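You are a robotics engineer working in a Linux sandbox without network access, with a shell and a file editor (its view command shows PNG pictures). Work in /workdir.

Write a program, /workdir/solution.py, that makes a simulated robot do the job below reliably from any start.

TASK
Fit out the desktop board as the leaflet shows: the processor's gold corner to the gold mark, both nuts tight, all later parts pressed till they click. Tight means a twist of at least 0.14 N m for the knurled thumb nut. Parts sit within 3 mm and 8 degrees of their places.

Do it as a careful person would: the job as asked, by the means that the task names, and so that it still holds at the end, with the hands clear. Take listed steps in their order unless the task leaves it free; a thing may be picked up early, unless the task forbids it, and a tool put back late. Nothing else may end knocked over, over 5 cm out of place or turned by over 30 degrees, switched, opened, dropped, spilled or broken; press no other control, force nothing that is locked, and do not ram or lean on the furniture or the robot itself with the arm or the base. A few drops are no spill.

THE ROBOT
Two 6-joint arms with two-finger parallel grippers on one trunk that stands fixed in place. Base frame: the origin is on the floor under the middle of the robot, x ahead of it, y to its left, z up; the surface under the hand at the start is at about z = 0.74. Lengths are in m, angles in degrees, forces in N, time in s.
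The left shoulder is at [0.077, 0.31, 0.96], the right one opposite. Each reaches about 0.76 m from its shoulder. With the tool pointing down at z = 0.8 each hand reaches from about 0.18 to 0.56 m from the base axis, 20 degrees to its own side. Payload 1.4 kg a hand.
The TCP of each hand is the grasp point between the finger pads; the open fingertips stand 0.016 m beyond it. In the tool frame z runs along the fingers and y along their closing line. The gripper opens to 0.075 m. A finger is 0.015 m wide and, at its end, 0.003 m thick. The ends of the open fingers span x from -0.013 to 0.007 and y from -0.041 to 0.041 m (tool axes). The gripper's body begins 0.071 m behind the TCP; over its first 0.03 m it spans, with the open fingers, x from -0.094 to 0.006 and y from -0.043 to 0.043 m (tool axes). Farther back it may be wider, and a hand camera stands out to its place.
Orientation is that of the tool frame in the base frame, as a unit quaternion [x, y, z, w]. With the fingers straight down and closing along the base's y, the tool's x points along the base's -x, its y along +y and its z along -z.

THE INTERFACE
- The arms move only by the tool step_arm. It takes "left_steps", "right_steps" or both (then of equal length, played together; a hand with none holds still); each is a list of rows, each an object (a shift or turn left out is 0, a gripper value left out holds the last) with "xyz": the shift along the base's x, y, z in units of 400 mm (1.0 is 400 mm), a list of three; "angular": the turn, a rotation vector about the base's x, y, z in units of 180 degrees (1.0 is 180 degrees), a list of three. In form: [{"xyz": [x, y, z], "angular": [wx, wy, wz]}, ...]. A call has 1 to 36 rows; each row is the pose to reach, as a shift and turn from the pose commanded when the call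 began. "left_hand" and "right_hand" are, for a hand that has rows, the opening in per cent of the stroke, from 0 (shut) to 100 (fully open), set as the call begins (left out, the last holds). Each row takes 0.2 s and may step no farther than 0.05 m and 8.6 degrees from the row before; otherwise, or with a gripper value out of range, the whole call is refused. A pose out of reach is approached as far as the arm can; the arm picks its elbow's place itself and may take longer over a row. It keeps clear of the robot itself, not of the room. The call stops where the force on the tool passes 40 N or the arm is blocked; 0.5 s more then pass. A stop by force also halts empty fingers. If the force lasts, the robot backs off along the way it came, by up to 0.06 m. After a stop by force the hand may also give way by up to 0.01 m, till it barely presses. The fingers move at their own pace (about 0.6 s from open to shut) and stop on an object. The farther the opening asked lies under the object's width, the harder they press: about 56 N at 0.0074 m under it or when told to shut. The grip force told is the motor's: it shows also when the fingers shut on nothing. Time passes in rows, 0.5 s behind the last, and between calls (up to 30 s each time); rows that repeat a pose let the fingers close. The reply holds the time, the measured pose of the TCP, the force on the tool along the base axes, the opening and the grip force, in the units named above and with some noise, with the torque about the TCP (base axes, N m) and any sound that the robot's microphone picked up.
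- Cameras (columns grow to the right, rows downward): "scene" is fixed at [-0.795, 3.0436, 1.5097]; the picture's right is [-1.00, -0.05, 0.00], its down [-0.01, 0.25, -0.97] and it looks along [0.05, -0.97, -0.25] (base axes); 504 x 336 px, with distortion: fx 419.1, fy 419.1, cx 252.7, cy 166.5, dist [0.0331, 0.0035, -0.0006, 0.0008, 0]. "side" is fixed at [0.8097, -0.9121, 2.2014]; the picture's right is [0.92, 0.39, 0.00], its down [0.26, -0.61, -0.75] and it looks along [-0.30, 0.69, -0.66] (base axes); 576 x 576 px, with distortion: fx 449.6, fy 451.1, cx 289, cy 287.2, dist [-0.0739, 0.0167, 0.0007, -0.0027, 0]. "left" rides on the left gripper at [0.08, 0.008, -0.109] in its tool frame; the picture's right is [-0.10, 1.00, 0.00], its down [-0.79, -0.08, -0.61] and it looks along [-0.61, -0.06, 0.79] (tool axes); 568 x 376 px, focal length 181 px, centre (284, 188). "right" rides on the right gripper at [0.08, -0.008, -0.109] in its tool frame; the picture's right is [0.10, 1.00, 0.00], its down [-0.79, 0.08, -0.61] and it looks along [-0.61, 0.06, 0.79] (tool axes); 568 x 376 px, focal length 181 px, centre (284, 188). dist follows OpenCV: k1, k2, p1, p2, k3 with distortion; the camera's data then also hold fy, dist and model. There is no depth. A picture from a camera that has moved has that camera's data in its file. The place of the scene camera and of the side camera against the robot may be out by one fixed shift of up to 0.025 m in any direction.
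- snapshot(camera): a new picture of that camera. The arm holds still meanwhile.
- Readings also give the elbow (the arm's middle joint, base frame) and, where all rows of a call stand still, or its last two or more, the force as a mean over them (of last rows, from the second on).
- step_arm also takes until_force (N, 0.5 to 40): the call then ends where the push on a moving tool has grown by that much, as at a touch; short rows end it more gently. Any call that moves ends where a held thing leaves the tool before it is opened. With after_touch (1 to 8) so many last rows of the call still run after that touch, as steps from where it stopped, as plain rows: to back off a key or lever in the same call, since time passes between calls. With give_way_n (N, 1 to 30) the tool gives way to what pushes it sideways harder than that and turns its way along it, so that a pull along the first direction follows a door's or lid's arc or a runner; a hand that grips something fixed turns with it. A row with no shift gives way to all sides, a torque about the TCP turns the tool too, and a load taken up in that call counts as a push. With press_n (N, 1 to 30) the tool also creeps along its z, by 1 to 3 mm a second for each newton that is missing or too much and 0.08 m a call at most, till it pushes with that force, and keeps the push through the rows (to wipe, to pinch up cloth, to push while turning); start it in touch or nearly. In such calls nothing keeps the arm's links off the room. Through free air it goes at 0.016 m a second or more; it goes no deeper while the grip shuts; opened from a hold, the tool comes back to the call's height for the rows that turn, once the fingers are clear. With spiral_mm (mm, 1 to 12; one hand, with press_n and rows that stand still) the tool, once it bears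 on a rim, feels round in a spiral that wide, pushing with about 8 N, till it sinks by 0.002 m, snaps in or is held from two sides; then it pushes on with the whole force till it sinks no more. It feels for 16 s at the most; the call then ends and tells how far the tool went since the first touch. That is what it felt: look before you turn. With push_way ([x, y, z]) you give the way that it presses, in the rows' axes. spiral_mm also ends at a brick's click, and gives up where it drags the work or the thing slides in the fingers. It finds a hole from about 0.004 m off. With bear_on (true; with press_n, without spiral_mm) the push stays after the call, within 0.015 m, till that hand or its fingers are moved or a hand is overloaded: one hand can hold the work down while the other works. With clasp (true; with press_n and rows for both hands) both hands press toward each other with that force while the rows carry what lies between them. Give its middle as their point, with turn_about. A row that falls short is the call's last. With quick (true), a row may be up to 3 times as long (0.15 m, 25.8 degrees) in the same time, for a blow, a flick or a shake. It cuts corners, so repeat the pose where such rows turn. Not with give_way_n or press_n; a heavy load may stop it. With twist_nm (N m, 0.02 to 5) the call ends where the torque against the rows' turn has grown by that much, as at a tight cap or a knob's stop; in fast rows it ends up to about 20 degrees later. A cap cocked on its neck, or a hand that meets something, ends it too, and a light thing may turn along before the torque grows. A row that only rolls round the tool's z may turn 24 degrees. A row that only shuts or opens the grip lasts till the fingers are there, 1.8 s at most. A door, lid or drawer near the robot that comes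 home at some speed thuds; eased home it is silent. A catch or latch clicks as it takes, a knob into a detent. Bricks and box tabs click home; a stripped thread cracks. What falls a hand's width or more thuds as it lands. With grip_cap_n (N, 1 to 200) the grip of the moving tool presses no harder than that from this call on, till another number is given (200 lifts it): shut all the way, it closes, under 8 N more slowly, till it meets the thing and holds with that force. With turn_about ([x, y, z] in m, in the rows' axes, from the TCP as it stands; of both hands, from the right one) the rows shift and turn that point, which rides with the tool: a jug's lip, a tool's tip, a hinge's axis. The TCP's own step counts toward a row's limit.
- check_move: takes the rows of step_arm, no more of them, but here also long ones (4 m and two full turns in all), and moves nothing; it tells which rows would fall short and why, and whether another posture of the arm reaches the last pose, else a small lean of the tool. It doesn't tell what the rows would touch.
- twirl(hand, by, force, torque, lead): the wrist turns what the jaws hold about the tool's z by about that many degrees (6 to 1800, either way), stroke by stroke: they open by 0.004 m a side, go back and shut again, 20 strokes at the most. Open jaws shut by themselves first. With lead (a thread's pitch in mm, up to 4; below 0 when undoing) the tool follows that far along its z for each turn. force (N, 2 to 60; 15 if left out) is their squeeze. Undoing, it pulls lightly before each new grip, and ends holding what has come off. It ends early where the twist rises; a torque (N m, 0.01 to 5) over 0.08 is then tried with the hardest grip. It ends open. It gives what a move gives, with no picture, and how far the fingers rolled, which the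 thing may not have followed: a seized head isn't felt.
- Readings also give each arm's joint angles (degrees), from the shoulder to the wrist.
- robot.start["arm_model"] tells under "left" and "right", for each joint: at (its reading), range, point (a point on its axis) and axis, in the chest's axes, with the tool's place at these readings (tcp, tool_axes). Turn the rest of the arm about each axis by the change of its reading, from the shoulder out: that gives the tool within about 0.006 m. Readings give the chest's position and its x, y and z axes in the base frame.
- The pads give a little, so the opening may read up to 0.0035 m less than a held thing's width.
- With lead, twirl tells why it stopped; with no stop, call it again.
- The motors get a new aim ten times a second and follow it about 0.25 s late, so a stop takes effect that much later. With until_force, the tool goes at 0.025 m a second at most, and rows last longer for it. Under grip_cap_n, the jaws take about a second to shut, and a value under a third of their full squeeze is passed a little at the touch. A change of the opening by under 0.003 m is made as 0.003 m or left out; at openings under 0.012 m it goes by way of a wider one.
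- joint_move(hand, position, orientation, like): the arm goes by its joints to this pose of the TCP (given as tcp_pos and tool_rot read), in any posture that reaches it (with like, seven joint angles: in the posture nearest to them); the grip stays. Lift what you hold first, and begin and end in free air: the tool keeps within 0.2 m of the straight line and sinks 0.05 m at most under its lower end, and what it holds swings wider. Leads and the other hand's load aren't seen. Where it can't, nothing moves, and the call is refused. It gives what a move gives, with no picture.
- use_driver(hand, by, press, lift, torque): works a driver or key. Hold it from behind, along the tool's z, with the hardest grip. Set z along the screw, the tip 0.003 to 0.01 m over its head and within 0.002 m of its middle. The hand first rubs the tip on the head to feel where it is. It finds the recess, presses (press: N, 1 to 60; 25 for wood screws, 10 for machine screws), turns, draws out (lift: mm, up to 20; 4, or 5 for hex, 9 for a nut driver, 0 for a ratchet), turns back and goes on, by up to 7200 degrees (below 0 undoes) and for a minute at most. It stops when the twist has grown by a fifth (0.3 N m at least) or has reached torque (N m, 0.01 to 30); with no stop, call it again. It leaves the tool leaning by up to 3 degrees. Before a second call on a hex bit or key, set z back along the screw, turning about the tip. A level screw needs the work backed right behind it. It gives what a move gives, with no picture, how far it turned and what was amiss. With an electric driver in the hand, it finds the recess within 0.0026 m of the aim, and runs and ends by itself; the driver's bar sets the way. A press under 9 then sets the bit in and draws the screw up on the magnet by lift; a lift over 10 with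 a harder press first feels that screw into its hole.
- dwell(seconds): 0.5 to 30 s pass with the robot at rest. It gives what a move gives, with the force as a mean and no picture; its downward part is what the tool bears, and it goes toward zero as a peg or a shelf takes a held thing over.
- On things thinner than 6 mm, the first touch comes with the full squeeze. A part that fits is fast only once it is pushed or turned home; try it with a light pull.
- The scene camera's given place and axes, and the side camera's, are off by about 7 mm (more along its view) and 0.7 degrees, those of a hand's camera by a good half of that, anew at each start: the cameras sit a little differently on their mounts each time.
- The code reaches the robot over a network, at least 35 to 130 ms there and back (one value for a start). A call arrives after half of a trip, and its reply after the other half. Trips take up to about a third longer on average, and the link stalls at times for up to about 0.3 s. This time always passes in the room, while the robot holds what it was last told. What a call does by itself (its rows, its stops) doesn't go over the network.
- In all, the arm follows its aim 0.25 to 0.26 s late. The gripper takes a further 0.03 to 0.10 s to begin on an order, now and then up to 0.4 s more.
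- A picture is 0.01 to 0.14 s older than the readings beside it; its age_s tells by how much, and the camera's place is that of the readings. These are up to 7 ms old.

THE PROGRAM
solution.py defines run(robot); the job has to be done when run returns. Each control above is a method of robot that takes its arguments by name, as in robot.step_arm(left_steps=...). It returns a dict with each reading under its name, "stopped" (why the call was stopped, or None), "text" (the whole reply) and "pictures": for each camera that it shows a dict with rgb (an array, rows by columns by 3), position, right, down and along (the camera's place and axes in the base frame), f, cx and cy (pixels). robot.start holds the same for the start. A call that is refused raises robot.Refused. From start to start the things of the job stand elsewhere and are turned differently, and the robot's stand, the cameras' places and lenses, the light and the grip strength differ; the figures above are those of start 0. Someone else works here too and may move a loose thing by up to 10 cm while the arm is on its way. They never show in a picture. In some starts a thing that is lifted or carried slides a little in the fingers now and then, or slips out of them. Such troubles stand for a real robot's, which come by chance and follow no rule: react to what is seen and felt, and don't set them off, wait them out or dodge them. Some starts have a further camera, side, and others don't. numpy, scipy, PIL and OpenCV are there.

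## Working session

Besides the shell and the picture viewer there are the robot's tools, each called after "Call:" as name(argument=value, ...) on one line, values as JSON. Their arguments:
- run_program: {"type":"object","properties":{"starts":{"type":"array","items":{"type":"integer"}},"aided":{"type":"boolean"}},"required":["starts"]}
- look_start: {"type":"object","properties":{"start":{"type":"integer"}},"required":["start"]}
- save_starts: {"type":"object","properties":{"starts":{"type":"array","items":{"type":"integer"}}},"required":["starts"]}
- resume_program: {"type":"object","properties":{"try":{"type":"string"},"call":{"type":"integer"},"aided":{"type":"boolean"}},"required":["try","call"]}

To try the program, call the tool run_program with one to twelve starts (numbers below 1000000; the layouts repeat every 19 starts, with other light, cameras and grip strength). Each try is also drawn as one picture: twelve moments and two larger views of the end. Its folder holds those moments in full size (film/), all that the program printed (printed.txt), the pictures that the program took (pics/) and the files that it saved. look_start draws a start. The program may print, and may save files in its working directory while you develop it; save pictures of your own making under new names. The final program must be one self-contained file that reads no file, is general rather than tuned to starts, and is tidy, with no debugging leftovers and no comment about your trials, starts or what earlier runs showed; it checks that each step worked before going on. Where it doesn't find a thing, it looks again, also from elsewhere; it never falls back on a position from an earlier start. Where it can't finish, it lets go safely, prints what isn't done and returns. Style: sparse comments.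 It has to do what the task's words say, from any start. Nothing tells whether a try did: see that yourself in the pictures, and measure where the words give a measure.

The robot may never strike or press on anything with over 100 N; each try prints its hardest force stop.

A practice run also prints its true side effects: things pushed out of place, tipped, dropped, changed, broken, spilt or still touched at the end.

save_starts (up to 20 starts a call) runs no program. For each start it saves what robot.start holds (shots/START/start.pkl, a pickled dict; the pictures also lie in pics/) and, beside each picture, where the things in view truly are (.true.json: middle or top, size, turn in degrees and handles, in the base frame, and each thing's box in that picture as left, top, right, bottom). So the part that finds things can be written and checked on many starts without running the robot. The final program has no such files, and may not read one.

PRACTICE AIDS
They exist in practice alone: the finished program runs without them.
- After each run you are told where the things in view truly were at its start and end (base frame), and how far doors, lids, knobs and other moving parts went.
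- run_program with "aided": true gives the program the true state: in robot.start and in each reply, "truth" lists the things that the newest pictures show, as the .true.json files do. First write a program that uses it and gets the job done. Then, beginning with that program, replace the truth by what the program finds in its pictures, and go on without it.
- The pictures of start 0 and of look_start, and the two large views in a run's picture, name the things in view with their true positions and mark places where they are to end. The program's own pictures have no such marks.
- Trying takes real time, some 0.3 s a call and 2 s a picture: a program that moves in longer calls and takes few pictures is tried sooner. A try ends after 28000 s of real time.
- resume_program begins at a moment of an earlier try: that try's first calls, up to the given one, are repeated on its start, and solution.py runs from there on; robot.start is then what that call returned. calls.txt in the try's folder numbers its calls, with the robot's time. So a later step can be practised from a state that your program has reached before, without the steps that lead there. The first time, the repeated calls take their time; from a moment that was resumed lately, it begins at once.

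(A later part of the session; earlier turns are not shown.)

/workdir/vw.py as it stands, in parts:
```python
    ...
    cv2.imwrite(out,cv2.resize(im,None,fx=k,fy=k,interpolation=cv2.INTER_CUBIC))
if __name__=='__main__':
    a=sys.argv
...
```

```bash
cd /workdir && mkdir -p dev && cat > dev/kin.py <<'E'
import numpy as np, cv2, pickle, time
from scipy.spatial.transform import Rotation as Rot

SIDE = {'left': 1, 'right': -1}
TOOL = np.array([[0., 0, 1], [0, 1, 0], [-1, 0, 0]])
LOW = np.radians([-140, -88, -76, -88, -88, -118])
HIGH = np.radians([140, 118, 85, 88, 88, 118])


def rx(a):
    c, s = np.cos(a), np.sin(a)
    return np.array([[1, 0, 0], [0, c, -s], [0, s, c]])


def ry(a):
    c, s = np.cos(a), np.sin(a)
    return np.array([[c, 0, s], [0, 1, 0], [-s, 0, c]])


def rz(a):
    c, s = np.cos(a), np.sin(a)
    return np.array([[c, -s, 0], [s, c, 0], [0, 0, 1]])


def pose(R=np.eye(3), p=(0, 0, 0)):
    T = np.eye(4)
    T[:3, :3], T[:3, 3] = R, p
    return T


def inv(T):
    return pose(T[:3, :3].T, -T[:3, :3].T @ T[:3, 3])


def rotvec(R):
    return Rot.from_matrix(R).as_rotvec()


def fk(side, q, frames=False):
    p, R, out = np.array([0.06, 0.3 * SIDE[side], 0.96]), np.eye(3), []
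    links = [(rz, 2, (0.02, 0, 0)), (ry, 1, (0, 0, 0.264)), (ry, 1, (0.245, 0, 0.06)),
             (ry, 1, (0.074, 0, 0)), (rz, 2, (0, 0, 0)), (rx, 0, (0.1663, 0, -0.044))]
    for (turn, axis, link), a in zip(links, q):
        out.append((p, R[:, axis]))
        R = R @ turn(a)
        p = p + R @ link
    T = pose(R @ TOOL, p)
    return (T, out) if frames else T


def ik(side, T, margin=0.0):
    R = T[:3, :3] @ TOOL.T
    w = T[:3, 3] - R @ (0.1663, 0, -0.044) - (0.06, 0.3 * SIDE[side], 0.96)
    a1 = np.arctan2(w[1], w[0])
    R = rz(-a1) @ R
    pitch = np.arctan2(-R[2, 0], R[0, 0])
    a5 = np.arcsin(np.clip(R[1, 0], -1, 1))
    a6 = np.arctan2(-R[1, 2], R[1, 1])
    x = np.hypot(w[0], w[1]) - 0.02 - 0.074 * np.cos(pitch)
    z = w[2] + 0.074 * np.sin(pitch)
    d, a, b = np.hypot(x, z), 0.264, np.hypot(0.245, 0.06)
    if d > a + b - 1e-4 - margin or d < 0.08:
        return None
    bend = np.arccos((d * d - a * a - b * b) / (2 * a * b))
    a2 = np.arctan2(x, z) - np.arctan2(b * np.sin(bend), a + b * np.cos(bend))
    a3 = bend - np.arctan2(0.245, 0.06)
    q = np.array([a1, a2, a3, pitch - a2 - a3, a5, a6])
    return q if np.all(q > LOW + 8 * margin * np.array([1,1,0,1,1,1])) and np.all(q < HIGH - 8 * margin) else None


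def ori(yaw=0, tilt=0, roll=0):
    return rz(np.radians(yaw)) @ ry(-np.radians(tilt)) @ np.diag([-1., 1, -1]) @ rz(np.radians(roll))


def read_pose(r, side):
    return pose(Rot.from_quat(r[side + '_tool_rot']).as_matrix(), r[side + '_tcp_pos'])


def read_q(r, side):
    q, s = np.radians(r[side + '_joint angles']), SIDE[side]
    return np.array([-s * q[0], q[1], q[3] - np.pi / 2, q[4], s * (q[5] - np.pi / 2), -s * q[6]])


def cam_pose(p):
    return pose(Rot.from_matrix(np.array([p['right'], p['down'], p['along']]).T).as_matrix(), p['position'])
E
cat > dev/arm0.py <<'E'

LOG = []

class Arm:
    def __init__(s, robot, side):
        s.r, s.side = robot, side
        s.last = robot.start
        s.T = read_pose(s.last, side)
        s.q = ik(side, s.T)
    def rows(s, Ts):
        return [{'xyz': list((T[:3, 3] - s.T[:3, 3]) / 0.4), 'angular': list(rotvec(T[:3, :3] @ s.T[:3, :3].T) / np.pi)} for T in Ts]
    def play(s, Ts, hand=None, **kw):
        for i in range(0, len(Ts), 36):
            a = {s.side + '_steps': s.rows(Ts[i:i + 36])}
            if hand is not None: a[s.side + '_hand'] = hand
            s.last = s.r.step_arm(**a, **kw)
            s.T = Ts[i:i + 36][-1]
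            s.q = ik(s.side, s.T)
            LOG.append(('move', s.side, s.T, s.last))
            if s.last['stopped'] or 'reach' in s.last['text']: print('!!', s.last['text'])
    def line(s, T, step=0.04):
        d = T[:3, 3] - s.T[:3, 3]
        w = rotvec(T[:3, :3] @ s.T[:3, :3].T)
        n = int(max(1, np.ceil(np.linalg.norm(d) / step), np.ceil(np.degrees(np.linalg.norm(w)) / 7)))
        return [pose(Rot.from_rotvec(w * t).as_matrix() @ s.T[:3, :3], s.T[:3, 3] + d * t) for t in np.arange(1, n + 1) / n]
    def jline(s, T):
        q = ik(s.side, T)
        n = 1
        while True:
            Ts = [fk(s.side, s.q + (q - s.q) * t) for t in np.arange(n + 1) / n]
            if all(np.linalg.norm(a[:3, 3] - b[:3, 3]) < 0.04 and np.linalg.norm(rotvec(a[:3, :3] @ b[:3, :3].T)) < 0.13 for a, b in zip(Ts, Ts[1:])):
                return Ts[1:]
            n += 1
    def goto(s, T, hand=None, **kw):
        Ts = s.line(T)
        if any(ik(s.side, t, 0.001) is None for t in Ts): Ts = s.jline(T)
        s.play(Ts + [T], hand, **kw)
    def snap(s):
        r = s.r.snapshot(camera=s.side)
        LOG.append(('snap', s.side, s.T, dict(r, **{k: v for k, v in s.last.items() if k not in r})))
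        return r

def reach(side, p, roll=0, tilt=0, yaw=None):
    az = np.degrees(np.arctan2(p[1] - 0.3 * SIDE[side], p[0] - 0.06)) if yaw is None else yaw
    for t in range(tilt, 90, 2):
        T = pose(ori(az, t, roll), p)
        if ik(side, T, 0.008) is not None: return T
E
cat > t4.py <<'E'
exec(open('dev/kin.py').read())
np.set_printoptions(precision=4,suppress=True,linewidth=150)
L=pickle.load(open('runs/003_start0/log.pkl','rb'))
print(L[0].keys())
for s in range(4):
  d=pickle.load(open(f'shots/{s}/start.pkl','rb'))
  for side in SIDE:
    T=read_pose(d,side);q=read_q(d,side)
    print((fk(side,q)-T)[:3,3],np.degrees(ik(side,T)-q),(inv(T)@cam_pose(d['pictures'][side]))[:3].T.ravel())
print(L[0]['pictures']['right']['right'])
E
python3 t4.py
```

```text
dict_keys(['stopped', 'text', 'taken', 'truth', 'pictures'])
[ 0.0004  0.0001 -0.0001] [ 0.016  -0.1226  0.1135 -0.0259  0.0285  0.0236] [-0.0978  0.9952 -0.0013 -0.7873 -0.0782 -0.6115 -0.6087 -0.0588  0.7912  0.0796  0.0083 -0.1098]
[ 0.     -0.0002 -0.0001] [ 0.0008  0.0117 -0.0441  0.0217  0.0567  0.0276] [ 0.0965  0.9953 -0.0021 -0.7868  0.075  -0.6127 -0.6097  0.0608  0.7903  0.0799 -0.0074 -0.1091]
[ 0.0002 -0.0002 -0.0001] [-0.0429  0.0271 -0.0263  0.0694  0.1514 -0.0214] [-0.0956  0.9954  0.0003 -0.7873 -0.0754 -0.612  -0.6092 -0.0587  0.7909  0.0808  0.0081 -0.1097]
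[ 0.0001 -0.      0.    ] [ 0.0325  0.0445 -0.0306  0.0599 -0.0407  0.0192] [ 0.098   0.9952 -0.0011 -0.788   0.077  -0.6108 -0.6078  0.0607  0.7918  0.0808 -0.0081 -0.1087]
[-0.0002  0.      0.0003] [ 0.0203  0.073  -0.0157 -0.0114 -0.0017  0.0087] [-0.0988  0.9951  0.0004 -0.7864 -0.0778 -0.6128 -0.6098 -0.0608  0.7902  0.0795  0.0084 -0.1099]
[-0.0003  0.0001  0.0001] [-0.0506  0.0328 -0.0224 -0.0522  0.0537 -0.0784] [ 0.0944  0.9955  0.0005 -0.7872  0.075  -0.6121 -0.6094  0.0574  0.7908  0.0802 -0.007  -0.1093]
[-0.0002 -0.0001 -0.0003] [ 0.0926 -0.11    0.0648 -0.0727 -0.0772 -0.0526] [-0.0981  0.9952  0.0008 -0.7867 -0.0771 -0.6125 -0.6095 -0.0607  0.7904  0.08    0.008  -0.1096]
[ 0.0001  0.0002 -0.0001] [-0.0085 -0.063   0.0573 -0.015  -0.0395 -0.0516] [ 0.0969  0.9953  0.0008 -0.7873  0.0771 -0.6117 -0.6089  0.0586  0.7911  0.0804 -0.0076 -0.1093]
[-0.2606  0.9652 -0.0204]
```

```bash
cd /workdir && cat > dev/run1.py <<'E'

def run(robot):
    A = {s: Arm(robot, s) for s in SIDE}
    park = {s: pose(ori(0, 0), (0.25, 0.42 * SIDE[s], 0.97)) for s in SIDE}
    for s in SIDE: A[s].goto(park[s])
    for s, ys in (('right', (-0.2, -0.12, -0.04)), ('left', (0.16, 0.08, 0.0))):
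        a = A[s]
        a.goto(reach(s, (0.55, ys[0], 0.97), tilt=40))
        for y in ys:
            for x, z, t in ((0.83, 1.02, 80), (0.79, 0.94, 70), (0.75, 0.87, 60)):
                while True:
                    T = reach(s, (x, y, z), tilt=t, yaw=-8 * SIDE[s])
                    if T is not None: break
                    x -= 0.005
                a.goto(T); a.snap()
        a.goto(reach(s, (0.55, ys[0], 0.95), tilt=40))
        ys = (-0.42, -0.3, -0.18, -0.1, -0.02) if s == 'right' else (0.36, 0.28, 0.2, 0.1, 0.02, -0.06)
        for i, y in enumerate(ys):
            xs = (0.38, 0.46, 0.54, 0.62, 0.69)
            for x in xs[::-1] if i % 2 == 0 else xs:
                z = 0.87 if y > 0.15 else 0.82
                T = reach(s, (x, y, z))
                if T is None or (T @ [0.09, 0, -0.109, 1])[2] < z - 0.01: continue
                a.goto(T); a.snap()
        a.goto(reach(s, (0.45, 0.2 * SIDE[s], 0.93)))
        a.goto(park[s])
    pickle.dump(LOG, open('log.pkl', 'wb'))
E
cat dev/kin.py dev/arm0.py dev/run1.py > solution.py
```

```text
(no output)
```

Call:
run_program(starts=[8], aided=true)

```text
start 8: the program ran to its end; ended at 146 s after 154 calls; force stops 0; side effects: none; picture: runs/004_start8/film.png
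truly, at the start (base frame, m): desktop processor middle [0.324, -0.253, 0.756], turned -84.0 degrees; socket frame middle [0.344, -0.379, 0.757], turned -84.0 degrees; finned cooler middle [0.536, -0.275, 0.757], turned -92.0 degrees; knurled thumb nut middle [0.686, -0.194, 0.752], turned 50.0 degrees; knurled thumb nut middle [0.69, -0.238, 0.752], turned -10.0 degrees; cooler fan middle [0.623, -0.277, 0.747], turned 28.0 degrees; red memory stick middle [0.388, 0.341, 0.763], turned -90.0 degrees; red memory stick middle [0.388, 0.295, 0.763], turned -90.0 degrees; stick drive middle [0.405, -0.261, 0.755], turned -84.0 degrees; drive heat sink middle [0.42, -0.37, 0.758], turned -84.0 degrees; long heat sink middle [0.566, -0.425, 0.747], turned 40.0 degrees; long heat sink middle [0.326, 0.063, 0.747], turned -1.0 degrees; square heat sink middle [0.556, 0.361, 0.752], turned 0.0 degrees; twin fan video card middle [0.601, 0.261, 0.781], turned -90.0 degrees; fast network card middle [0.401, 0.151, 0.748], turned 60.0 degrees; wireless module middle [0.421, 0.391, 0.744], turned -159.0 degrees
truly, at the end (base frame, m): desktop processor middle [0.324, -0.253, 0.756], turned -84.0 degrees; socket frame middle [0.344, -0.379, 0.757], turned -84.0 degrees; finned cooler middle [0.536, -0.275, 0.757], turned -92.0 degrees; knurled thumb nut middle [0.631, -0.213, 0.752], turned 42.0 degrees; knurled thumb nut middle [0.69, -0.238, 0.752], turned -10.0 degrees; cooler fan middle [0.623, -0.277, 0.747], turned 28.0 degrees; red memory stick middle [0.388, 0.341, 0.763], turned -90.0 degrees; red memory stick middle [0.388, 0.295, 0.763], turned -90.0 degrees; stick drive middle [0.405, -0.261, 0.755], turned -84.0 degrees; drive heat sink middle [0.42, -0.37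, 0.758], turned -84.0 degrees; long heat sink middle [0.566, -0.425, 0.747], turned 40.0 degrees; long heat sink middle [0.326, 0.063, 0.747], turned -1.0 degrees; square heat sink middle [0.556, 0.361, 0.752], turned 0.0 degrees; twin fan video card middle [0.601, 0.261, 0.781], turned -90.0 degrees; fast network card middle [0.401, 0.151, 0.748], turned 60.0 degrees; wireless module middle [0.421, 0.391, 0.744], turned -159.0 degrees
```

```bash
cd /workdir; grep -c '!!' runs/004_start8/printed.txt; cat > t5.py <<'E'
exec(open('dev/kin.py').read())
np.set_printoptions(precision=3,suppress=True,linewidth=150)
L=pickle.load(open('runs/004_start8/log.pkl','rb'))
S=[l for l in L if l[0]=='snap']
th={}
for i,(k,side,T,r) in enumerate(S):
    q=ik(side,T);qm=ik(side,read_pose(r,side))
    print(i,side,T[:3,3],round(np.degrees(np.arccos(-T[2,2]))),(read_pose(r,side)-T)[:3,3]*1000,np.degrees(read_q(r,side)-q).round(1))
    for t in r['truth']: th[t['name'],tuple(t['centre'])]=t
for t in th.values(): print(t)
E
python3 t5.py
```

```text
0
0 right [ 0.805 -0.2    1.02 ] 88 [-3.5  5.1 -3. ] [ 0.4 -0.7  0.6  1.6  0.2 -0.5]
1 right [ 0.79 -0.2   0.94] 74 [0.4 3.6 5.9] [ 0.1 -0.5  0.5 -0.9  0.5 -0.4]
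2 right [ 0.75 -0.2   0.87] 60 [  3.3   0.2 -12.6] [-0.1  2.4 -2.1 -0.   0.4 -0.5]
3 right [ 0.79 -0.12  1.02] 88 [-2.5 -0.6 16. ] [-0.2 -1.8  0.6  0.4  0.9  0.2]
4 right [ 0.79 -0.12  0.94] 80 [-1.1 -0.7  3.6] [-0.1 -1.3  2.1 -1.2  0.5 -0.5]
5 right [ 0.75 -0.12  0.87] 62 [ 1.6 -5.6 -3.8] [-0.4 -0.5  2.3 -2.3  0.3 -0.6]
6 right [ 0.76 -0.04  1.02] 88 [ -1.5  -0.5 -12.7] [-0.2 -0.3  1.6  0.5  1.   0.5]
7 right [ 0.775 -0.04   0.94 ] 88 [-4.3  1.2 -7.6] [ 0.2 -1.1  1.6  2.   0.3  0.5]
8 right [ 0.75 -0.04  0.87] 72 [ 1.  -1.8  8.4] [-0.1 -1.6  2.2 -1.9 -0.  -0.6]
9 right [ 0.69 -0.42  0.82] 40 [ 1.2 -2.   8.3] [-0.1 -1.8  2.3 -1.7  0.2 -0.8]
10 right [ 0.62 -0.42  0.82] 24 [  3.    2.7 -14.8] [ 0.4  1.8 -0.1 -1.5  0.1 -0.6]
11 right [ 0.54 -0.42  0.82] 6 [  2.    1.5 -10.9] [ 0.2  1.3 -0.1 -1.1 -0.  -0.4]
12 right [ 0.46 -0.42  0.82] 0 [-3.1  2.  -9.2] [ 0.2  2.  -1.1  1.  -0.1 -0.5]
13 right [ 0.38 -0.42  0.82] 0 [-2.8  1.5 -5.6] [ 0.3  1.8 -1.   1.3 -0.2 -0.5]
14 right [ 0.38 -0.3   0.82] 0 [-1.3 -1.  -4.8] [-0.2  1.6 -1.   0.8  0.1 -0.3]
15 right [ 0.46 -0.3   0.82] 0 [ 1.1 -1.1  5. ] [-0.2 -1.5  1.1 -1.   0.1 -0.3]
16 right [ 0.54 -0.3   0.82] 2 [ 3.5 -1.6  6.4] [-0.2 -1.2  0.6 -0.8  0.1 -0.2]
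17 right [ 0.62 -0.3   0.82] 22 [ -7.9  -1.  -13. ] [-0.1  1.5 -0.4  1.4  0.2 -0.3]
18 right [ 0.69 -0.3   0.82] 38 [-3.5 -0.4  9.2] [-0.1 -1.9  1.7  0.3  0.3 -0.3]
19 right [ 0.69 -0.18  0.82] 40 [-5.9  2.5  8.5] [ 0.2 -2.5  2.8 -0.   0.2 -0.1]
20 right [ 0.62 -0.18  0.82] 24 [ -2.   -3.5 -17.5] [-0.4  1.   1.8 -1.8  0.3 -0.1]
21 right [ 0.54 -0.18  0.82] 6 [  1.6  -1.7 -14. ] [-0.3  1.6  0.1 -1.3  0.3 -0.1]
22 right [ 0.46 -0.18  0.82] 0 [-3.7 -1.3 -8.4] [-0.2  1.7 -0.8  0.9  0.3  0. ]
23 right [ 0.38 -0.18  0.82] 0 [-3.5 -1.8 -4.6] [-0.3  1.2 -0.4  1.   0.4  0. ]
24 right [ 0.38 -0.1   0.82] 0 [-3.2  2.6  3. ] [ 0.4 -1.5  1.5 -1.   0.4  0.2]
25 right [ 0.46 -0.1   0.82] 0 [0.8 4.5 5.2] [ 0.3 -1.1  0.8 -1.   0.3  0.1]
26 right [ 0.54 -0.1   0.82] 12 [-3.   3.7  9.5] [ 0.5 -1.4  0.7  0.4  0.2  0.1]
27 right [ 0.62 -0.1   0.82] 30 [-0.4  4.1 15. ] [ 0.3 -1.  -1.3  1.7  0.2 -0. ]
28 right [ 0.69 -0.1   0.82] 46 [-2.5  3.3 13.4] [ 0.3 -1.6  0.2  1.2  0.2 -0. ]
29 right [ 0.69 -0.02  0.82] 54 [-7.   0.9  1.3] [ 0.2 -0.9  0.5  2.   0.1  0.1]
30 right [ 0.62 -0.02  0.82] 36 [ -0.2  -2.  -17.3] [-0.3  0.8  2.2 -2.6  0.2  0.1]
31 right [ 0.54 -0.02  0.82] 20 [  2.4  -0.2 -13.5] [-0.3  1.4  0.2 -1.6  0.3  0.2]
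32 right [ 0.46 -0.02  0.82] 4 [ -1.7  -2.1 -14.4] [-0.2  0.7  1.9 -1.7  0.4  0.1]
33 right [ 0.38 -0.02  0.82] 0 [-2.6 -1.8 -8.4] [-0.2  1.9 -1.1  1.   0.4  0.2]
34 left [0.8  0.16 1.02] 88 [-2.8 -2.9 13.2] [-0.1 -1.1 -0.9  1.9 -0.7  0.5]
35 left [0.79 0.16 0.94] 76 [ 2.5 -2.8 27. ] [-0.1 -1.5 -0.3 -1.5 -0.3  0.9]
36 left [0.75 0.16 0.87] 60 [ 7.9  0.5 26.7] [ 0.2 -1.5 -0.7 -1.4 -0.4  0.6]
37 left [0.775 0.08  1.02 ] 88 [  0.4   0.7 -23.4] [ 0.3  1.4 -0.2  1.8 -0.9 -0.6]
38 left [0.79 0.08 0.94] 88 [-3.4 -0.1 -8.9] [-0.  -0.6  0.8  2.6 -0.2 -0.5]
39 left [0.75 0.08 0.87] 66 [  0.6   6.  -16.2] [ 0.4  1.   1.2 -1.8  0.1  0.8]
40 left [0.74 0.   1.02] 88 [  1.4   1.  -34. ] [ 0.4  2.3 -0.6  2.5 -1.1 -0.8]
41 left [0.755 0.    0.94 ] 88 [-3.3 -1.  -5.5] [-0.1 -0.5  0.3  2.7 -0.2 -0.7]
42 left [0.75 0.   0.87] 82 [-1.2 -0.   1.6] [-0.1 -0.7  0.9  0.  -0.   0.8]
43 left [0.69 0.36 0.87] 40 [ 5.   1.2 18. ] [-0.  -1.7  0.3 -1.1  0.2  0.4]
44 left [0.62 0.36 0.87] 24 [ 3.2 -2.  -7.7] [-0.3  1.4 -0.9 -0.4  0.2  0.3]
45 left [0.54 0.36 0.87] 6 [  1.7  -2.3 -13.4] [-0.3  2.6 -1.9  0.3  0.1  0.2]
46 left [0.46 0.36 0.87] 0 [-7.5 -3.3 -9.7] [-0.3  1.2  0.6  0.7  0.1  0.1]
47 left [0.38 0.36 0.87] 0 [-0.9 -3.1 -4.6] [-0.6  1.5 -0.8  0.9  0.1 -0.1]
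48 left [0.38 0.28 0.87] 0 [ 0.1  0.8 -5.3] [ 0.2  1.5 -0.8  0.5 -0.1  0.3]
49 left [0.46 0.28 0.87] 0 [ 1.1 -1.5  2. ] [-0.2 -1.4  1.6 -1.7 -0.1  0.4]
50 left [0.54 0.28 0.87] 6 [ 6.2 -3.4 13. ] [-0.4 -1.5 -0.3 -0.7 -0.1  0.4]
51 left [0.62 0.28 0.87] 24 [-6.5 -4.8  8.9] [-0.6 -1.5  0.9  1.3 -0.   0.4]
52 left [0.69 0.28 0.87] 40 [-6.  -4.7  7.3] [-0.5 -1.3  0.4  1.7  0.1  0.5]
53 left [0.69 0.2  0.87] 42 [-2.1 -0.7 13.8] [-0.1 -1.3 -0.6  1.6 -0.1  0.5]
54 left [0.62 0.2  0.87] 26 [  1.3   3.2 -14.2] [ 0.3  1.8 -0.4 -0.5 -0.2  0.5]
55 left [0.54 0.2  0.87] 8 [  2.8   1.6 -15.6] [ 0.3  2.4 -1.  -0.6 -0.2  0.6]
56 left [0.46 0.2  0.87] 0 [ -5.1   3.6 -10.2] [ 0.3  1.8 -0.3  1.  -0.2  0.6]
57 left [0.38 0.2  0.87] 0 [ 1.5  1.5 -3.9] [ 0.4  1.7 -1.4  1.  -0.3  0.6]
58 left [0.38 0.1  0.82] 0 [-6.1  2.   4.8] [-0.1 -1.2  1.   0.7 -0.4  0.4]
59 left [0.46 0.1  0.82] 0 [ 0.8 -3.3  6.6] [-0.2 -1.5  1.2 -1.1 -0.3  0.2]
60 left [0.54 0.1  0.82] 12 [-4.3 -2.6  9.6] [-0.4 -1.1 -0.   1.3 -0.2 -0. ]
61 left [0.62 0.1  0.82] 30 [-0.1 -6.2 18. ] [-0.5 -0.8 -2.4  2.4 -0.2 -0.1]
62 left [0.69 0.1  0.82] 46 [-2.5 -2.7 10.9] [-0.3 -0.6 -1.7  2.8 -0.1 -0.2]
63 left [0.69 0.02 0.82] 54 [-2.3 -4.8 12.1] [-0.4 -0.8 -1.2  2.1 -0.1 -0.3]
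64 left [0.62 0.02 0.82] 36 [ -4.2   4.6 -28.5] [ 0.3  1.9  1.9 -1.9 -0.2 -0.1]
65 left [0.54 0.02 0.82] 20 [ -2.6   3.8 -20.1] [ 0.3  1.8  0.7 -0.9 -0.3  0.1]
66 left [0.46 0.02 0.82] 4 [ -0.8   2.2 -15. ] [ 0.2  1.3  0.9 -1.2 -0.4  0.3]
67 left [0.38 0.02 0.82] 0 [ -5.4   6.6 -13.1] [ 0.3  1.8  0.3  0.6 -0.3  0.5]
68 left [ 0.38 -0.06  0.82] 2 [ 3.9 -6.4  9. ] [-0.1 -1.6  0.8 -1.6 -0.4  0.5]
69 left [ 0.46 -0.06  0.82] 16 [-3.3  0.9  0.1] [-0.  -0.1  0.1  0.7 -0.4  0.2]
70 left [ 0.54 -0.06  0.82] 30 [-3.3  0.5 12. ] [-0.  -1.4  0.   1.5 -0.3 -0. ]
71 left [ 0.62 -0.06  0.82] 46 [-4.4  1.5  6.7] [-0.1 -0.4 -1.6  3.2 -0.2 -0.3]
{'name': 'desktop processor', 'centre': [0.324, -0.253, 0.756], 'size': [0.04, 0.04, 0.007], 'yaw': -84.0, 'tilt': 0, 'foot_top_z': [0.753, 0.76]}
{'name': 'socket frame', 'centre': [0.344, -0.379, 0.757], 'size': [0.058, 0.074, 0.008], 'yaw': -84.0, 'tilt': 0, 'foot_top_z': [0.753, 0.761]}
{'name': 'finned cooler', 'centre': [0.536, -0.275, 0.757], 'size': [0.132, 0.062, 0.034], 'yaw': -92.0, 'tilt': 0, 'foot_top_z': [0.74, 0.774]}
{'name': 'knurled thumb nut', 'centre': [0.686, -0.194, 0.752], 'size': [0.02, 0.02, 0.024], 'yaw': 50.0, 'tilt': 0, 'foot_top_z': [0.74, 0.764]}
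{'name': 'knurled thumb nut', 'centre': [0.69, -0.238, 0.752], 'size': [0.02, 0.02, 0.024], 'yaw': -10.0, 'tilt': 0, 'foot_top_z': [0.74, 0.764]}
{'name': 'cooler fan', 'centre': [0.623, -0.277, 0.747], 'size': [0.058, 0.058, 0.015], 'yaw': 28.0, 'tilt': 0, 'foot_top_z': [0.74, 0.755]}
{'name': 'red memory stick', 'centre': [0.388, 0.341, 0.763], 'size': [0.007, 0.133, 0.034], 'yaw': -90.0, 'tilt': 0, 'foot_top_z': [0.746, 0.78]}
{'name': 'red memory stick', 'centre': [0.388, 0.295, 0.763], 'size': [0.007, 0.133, 0.034], 'yaw': -90.0, 'tilt': 0, 'foot_top_z': [0.746, 0.78]}
{'name': 'stick drive', 'centre': [0.405, -0.261, 0.755], 'size': [0.08, 0.022, 0.004], 'yaw': -84.0, 'tilt': 0, 'foot_top_z': [0.753, 0.757]}
{'name': 'drive heat sink', 'centre': [0.42, -0.37, 0.758], 'size': [0.08, 0.022, 0.011], 'yaw': -84.0, 'tilt': 0, 'foot_top_z': [0.753, 0.764]}
{'name': 'long heat sink', 'centre': [0.566, -0.425, 0.747], 'size': [0.056, 0.014, 0.024], 'yaw': 40.0, 'tilt': 90, 'foot_top_z': [0.74, 0.754]}
{'name': 'long heat sink', 'centre': [0.326, 0.063, 0.747], 'size': [0.056, 0.014, 0.024], 'yaw': -1.0, 'tilt': 90, 'foot_top_z': [0.74, 0.754]}
{'name': 'square heat sink', 'centre': [0.556, 0.361, 0.752], 'size': [0.036, 0.036, 0.015], 'yaw': 0.0, 'tilt': 0, 'foot_top_z': [0.745, 0.76]}
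{'name': 'twin fan video card', 'centre': [0.601, 0.261, 0.781], 'size': [0.147, 0.017, 0.07], 'yaw': -90.0, 'tilt': 0, 'foot_top_z': [0.746, 0.816]}
{'name': 'fast network card', 'centre': [0.401, 0.151, 0.748], 'size': [0.069, 0.016, 0.054], 'yaw': 60.0, 'tilt': 91, 'foot_top_z': [0.732, 0.764]}
{'name': 'wireless module', 'centre': [0.421, 0.391, 0.744], 'size': [0.03, 0.009, 0.032], 'yaw': -159.0, 'tilt': 90, 'foot_top_z': [0.74, 0.749]}
{'name': 'clock cell', 'centre': [0.542, 0.179, 0.755], 'size': [0.019, 0.003, 0.019], 'yaw': -90.0, 'tilt': 0, 'foot_top_z': [0.745, 0.764]}
{'name': 'knurled thumb nut', 'centre': [0.631, -0.213, 0.752], 'size': [0.02, 0.02, 0.024], 'yaw': 42.0, 'tilt': 0, 'foot_top_z': [0.74, 0.764]}
```

```bash
cd /workdir && cat > show.py <<'E'
import sys,pickle,cv2,numpy as np
def snaps(run):
    return [l for l in pickle.load(open(f'runs/{run}/log.pkl','rb')) if l[0]=='snap']
def img(l):
    return l[3]['pictures'][l[1]]['rgb']
def sheet(ims,cols,out,k=1,labels=None):
    h=max(i.shape[0] for i in ims);w=max(i.shape[1] for i in ims)
    rows=(len(ims)+cols-1)//cols
    S=np.zeros((int(h*k)*rows,int(w*k)*cols,3),np.uint8)
    for n,i in enumerate(ims):
        i=cv2.resize(np.ascontiguousarray(i),(int(i.shape[1]*k),int(i.shape[0]*k)),interpolation=cv2.INTER_CUBIC if k>=1 else cv2.INTER_AREA)
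        if labels is not None: cv2.putText(i,str(labels[n]),(3,14),0,.5,(255,255,0),1)
        y,x=int(h*k)*(n//cols),int(w*k)*(n%cols)
        S[y:y+i.shape[0],x:x+i.shape[1]]=i
    cv2.imwrite(out,S[...,::-1])
if __name__=='__main__':
    S=snaps(sys.argv[1]);ids=[int(a) for a in sys.argv[4:]]
    sheet([img(S[i])[::-1,::-1] for i in ids],int(sys.argv[3]),'v/a.png',float(sys.argv[2]),ids)
E
python3 show.py 004_start8 1 3 0 1 2 3 4 5 34 35 36 38 39 42
```

```text
(no output)
```

View /workdir/v/a.png

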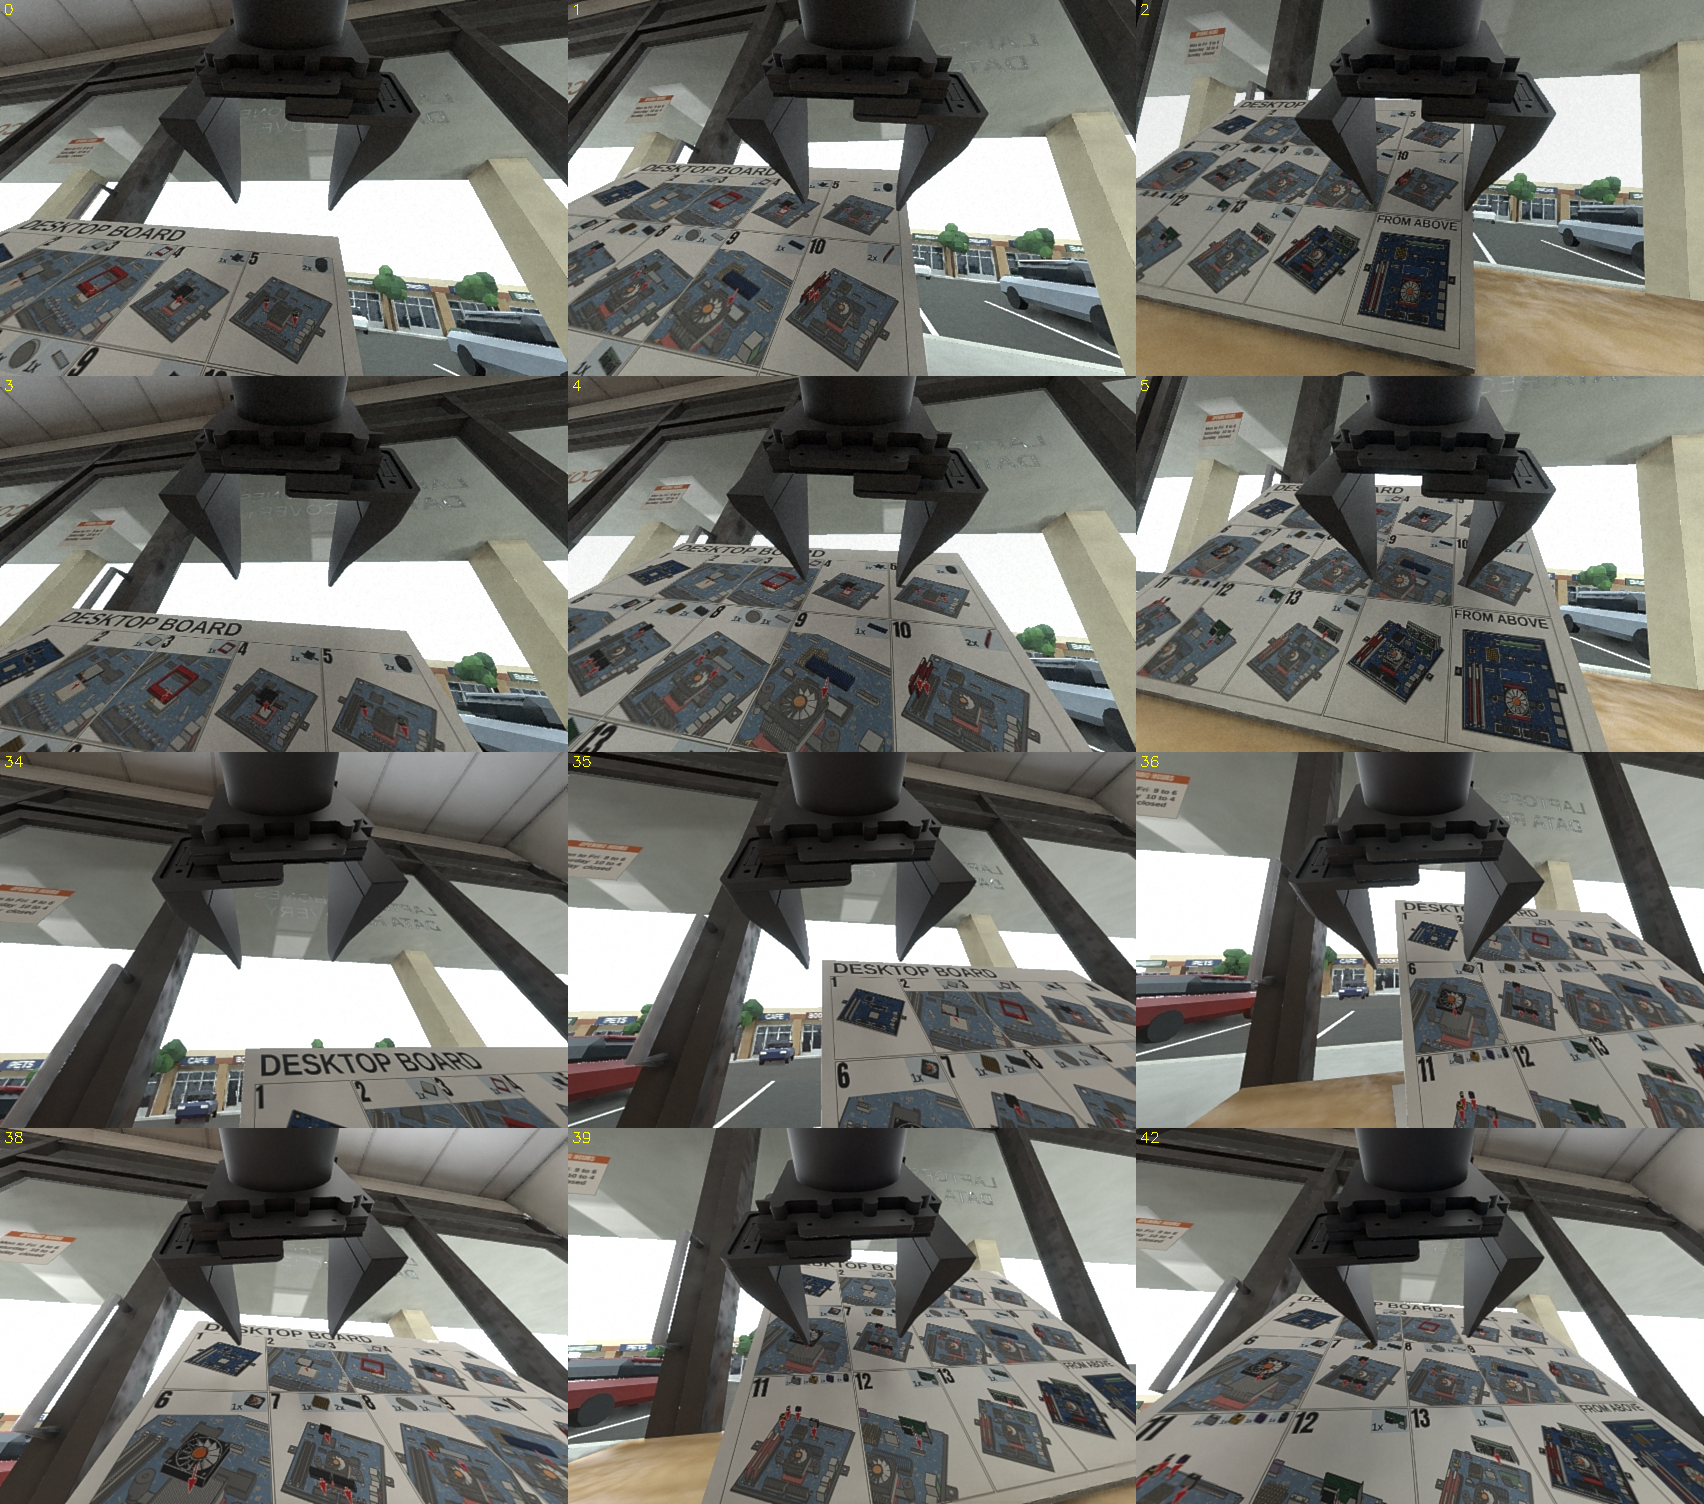

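```bash
cd /workdir && cat > t6.py <<'E'
exec(open('dev/kin.py').read())
from show import *
S=snaps('004_start8')
K=np.array([[181,0,283.5],[0,181,187.5],[0,0,1.]])
o=np.array([0.745,0.195,0.74]);ex=np.array([0,-1,0.]);ey=np.array([0.5,0,0.866])
s=4000;W,H=1800,1300
A=np.array([[1/s,0,-0.01],[0,-1/s,0.31],[0,0,1]])
ids=[39,42,41,38,36,35,37,40,34,8,7,5,4,2,1,6,3,0]
mask=np.full((376,568),255,np.uint8);cv2.fillPoly(mask,[np.array([[215,155],[255,155],[255,245],[315,245],[315,155],[350,155],[435,260],[400,375],[170,375],[135,260]])],0)
def warp(i,Hm): 
    return cv2.warpPerspective(img(S[i]),Hm,(W,H),flags=cv2.INTER_CUBIC|cv2.WARP_INVERSE_MAP),cv2.warpPerspective(mask,Hm,(W,H),flags=cv2.INTER_NEAREST|cv2.WARP_INVERSE_MAP)
sift=cv2.SIFT_create(contrastThreshold=0.01);acc=np.zeros((H,W,3));ws=np.zeros((H,W))
X,Y=np.meshgrid(np.arange(W),np.arange(H))
for n,i in enumerate(ids):
    C=cam_pose(S[i][3]['pictures'][S[i][1]]);Hm=K@C[:3,:3].T@np.c_[ex,ey,o-C[:3,3]]@A
    im,m=warp(i,Hm)
    if n:
      for it in range(2):
        ref=(acc/np.maximum(ws,1e-30)[...,None]).astype(np.uint8)
        f=lambda a,m:sift.detectAndCompute(cv2.resize(cv2.cvtColor(a,cv2.COLOR_RGB2GRAY),None,fx=.5,fy=.5,interpolation=cv2.INTER_AREA),m[::2,::2].copy())
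        k1,d1=f(ref,(ws>0).astype(np.uint8)*255);k2,d2=f(im,m)
        M=[a for a,b in cv2.BFMatcher().knnMatch(d1,d2,k=2) if a.distance<.8*b.distance]
        G,inl=cv2.findHomography(np.array([k1[a.queryIdx].pt for a in M])*2,np.array([k2[a.trainIdx].pt for a in M])*2,cv2.RANSAC,3)
        Hm=Hm@G;im,m=warp(i,Hm)
      print(i,inl.sum())
      if inl.sum()<25: continue
    z=Hm[2,0]*X+Hm[2,1]*Y+Hm[2,2]
    w=np.abs(np.linalg.det(Hm)/z**3)**4*np.clip(cv2.distanceTransform(m,cv2.DIST_L2,3)/20,0,1)
    acc+=im*w[...,None];ws+=w
out=np.clip((acc/np.maximum(ws,1e-30)[...,None]/150)**.8*255,0,255).astype(np.uint8)
cv2.imwrite('v/leaflet.png',out[...,::-1])
E
python3 t6.py
```

```text
42 549
41 328
38 690
36 616
35 481
37 342
40 689
34 153
8 604
7 537
5 463
4 464
2 386
1 432
6 422
3 370
0 324
```

View /workdir/v/leaflet.png

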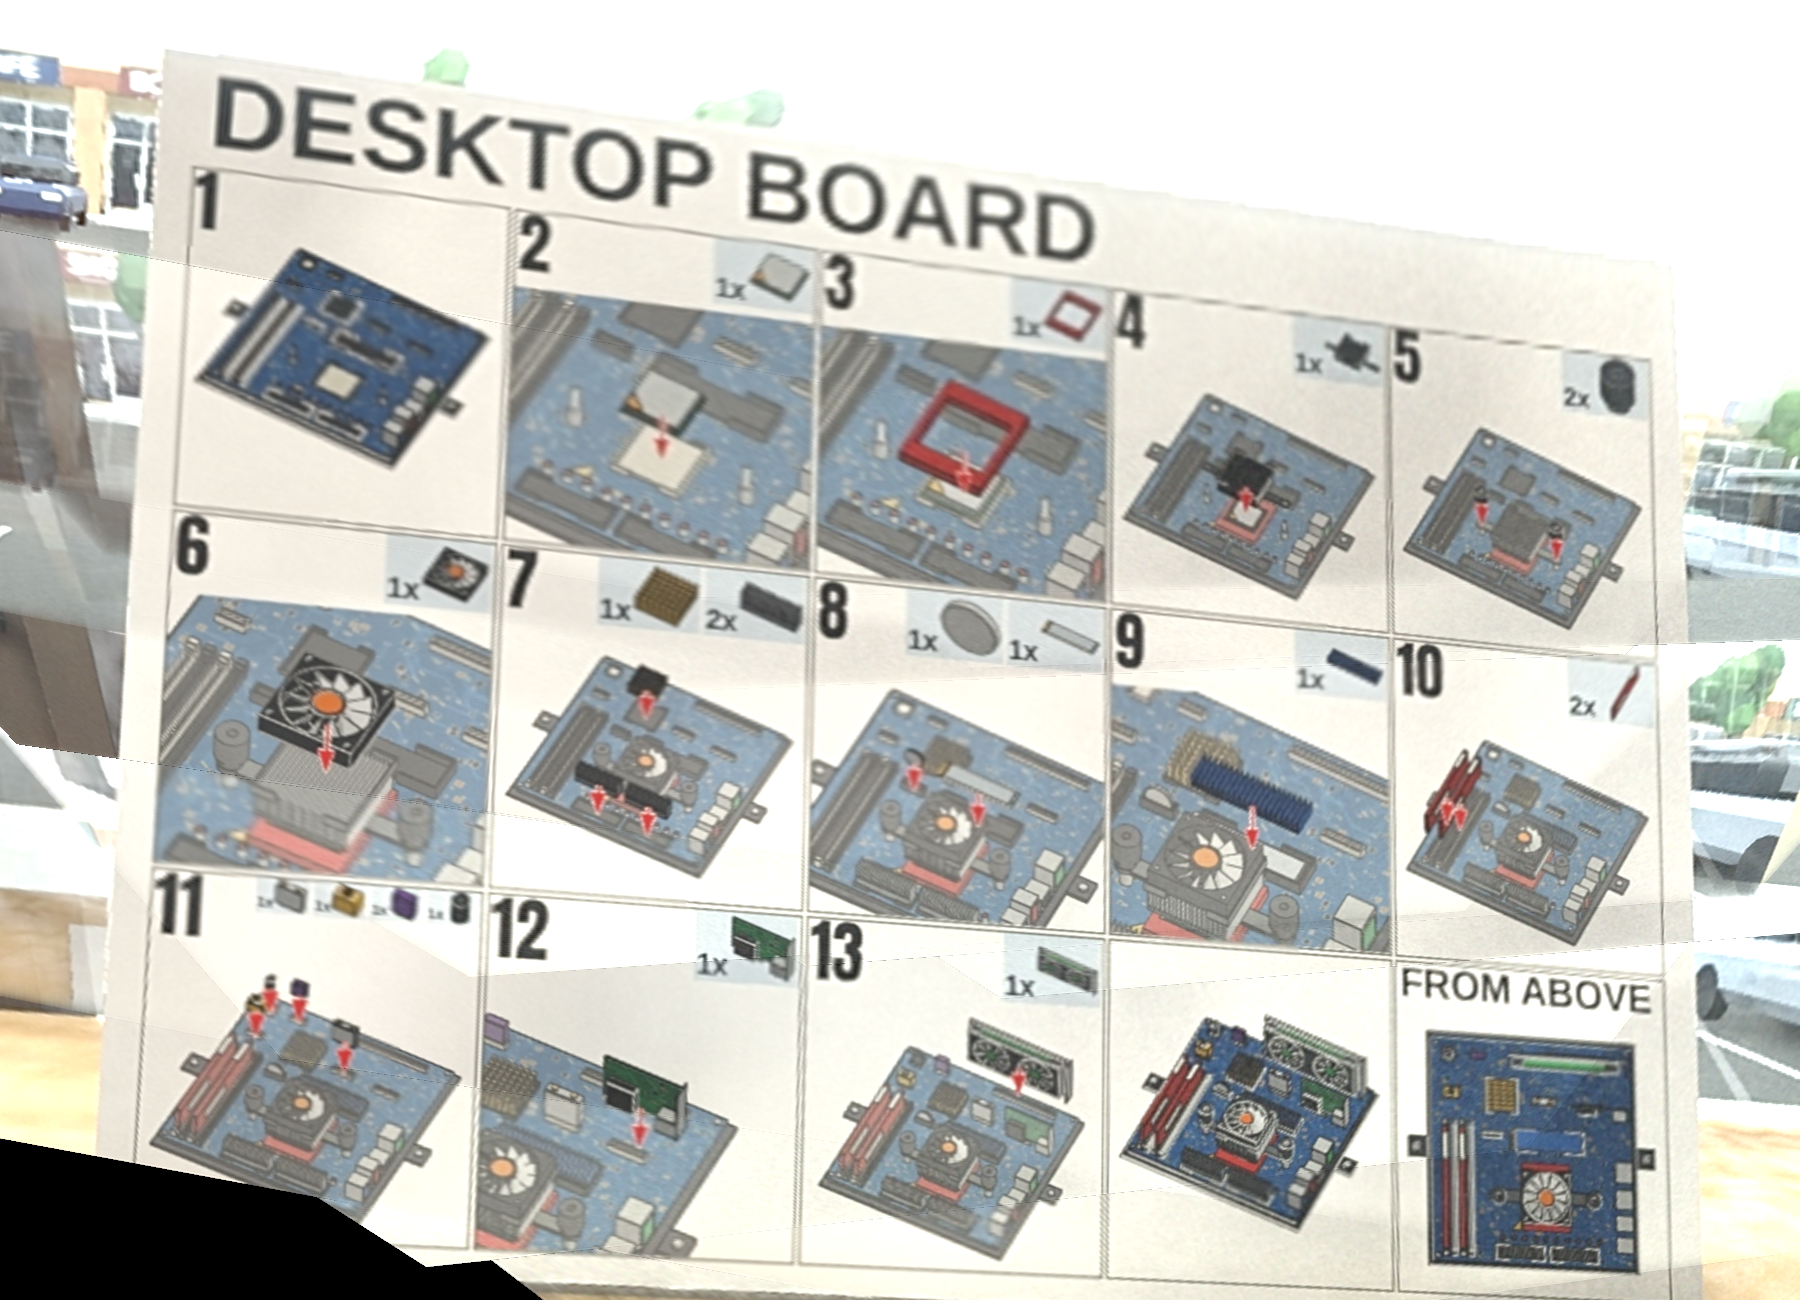

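```bash
cd /workdir
python3 show.py 004_start8 1.6 2 30 31 65 61 62 60
```

```text
(no output)
```

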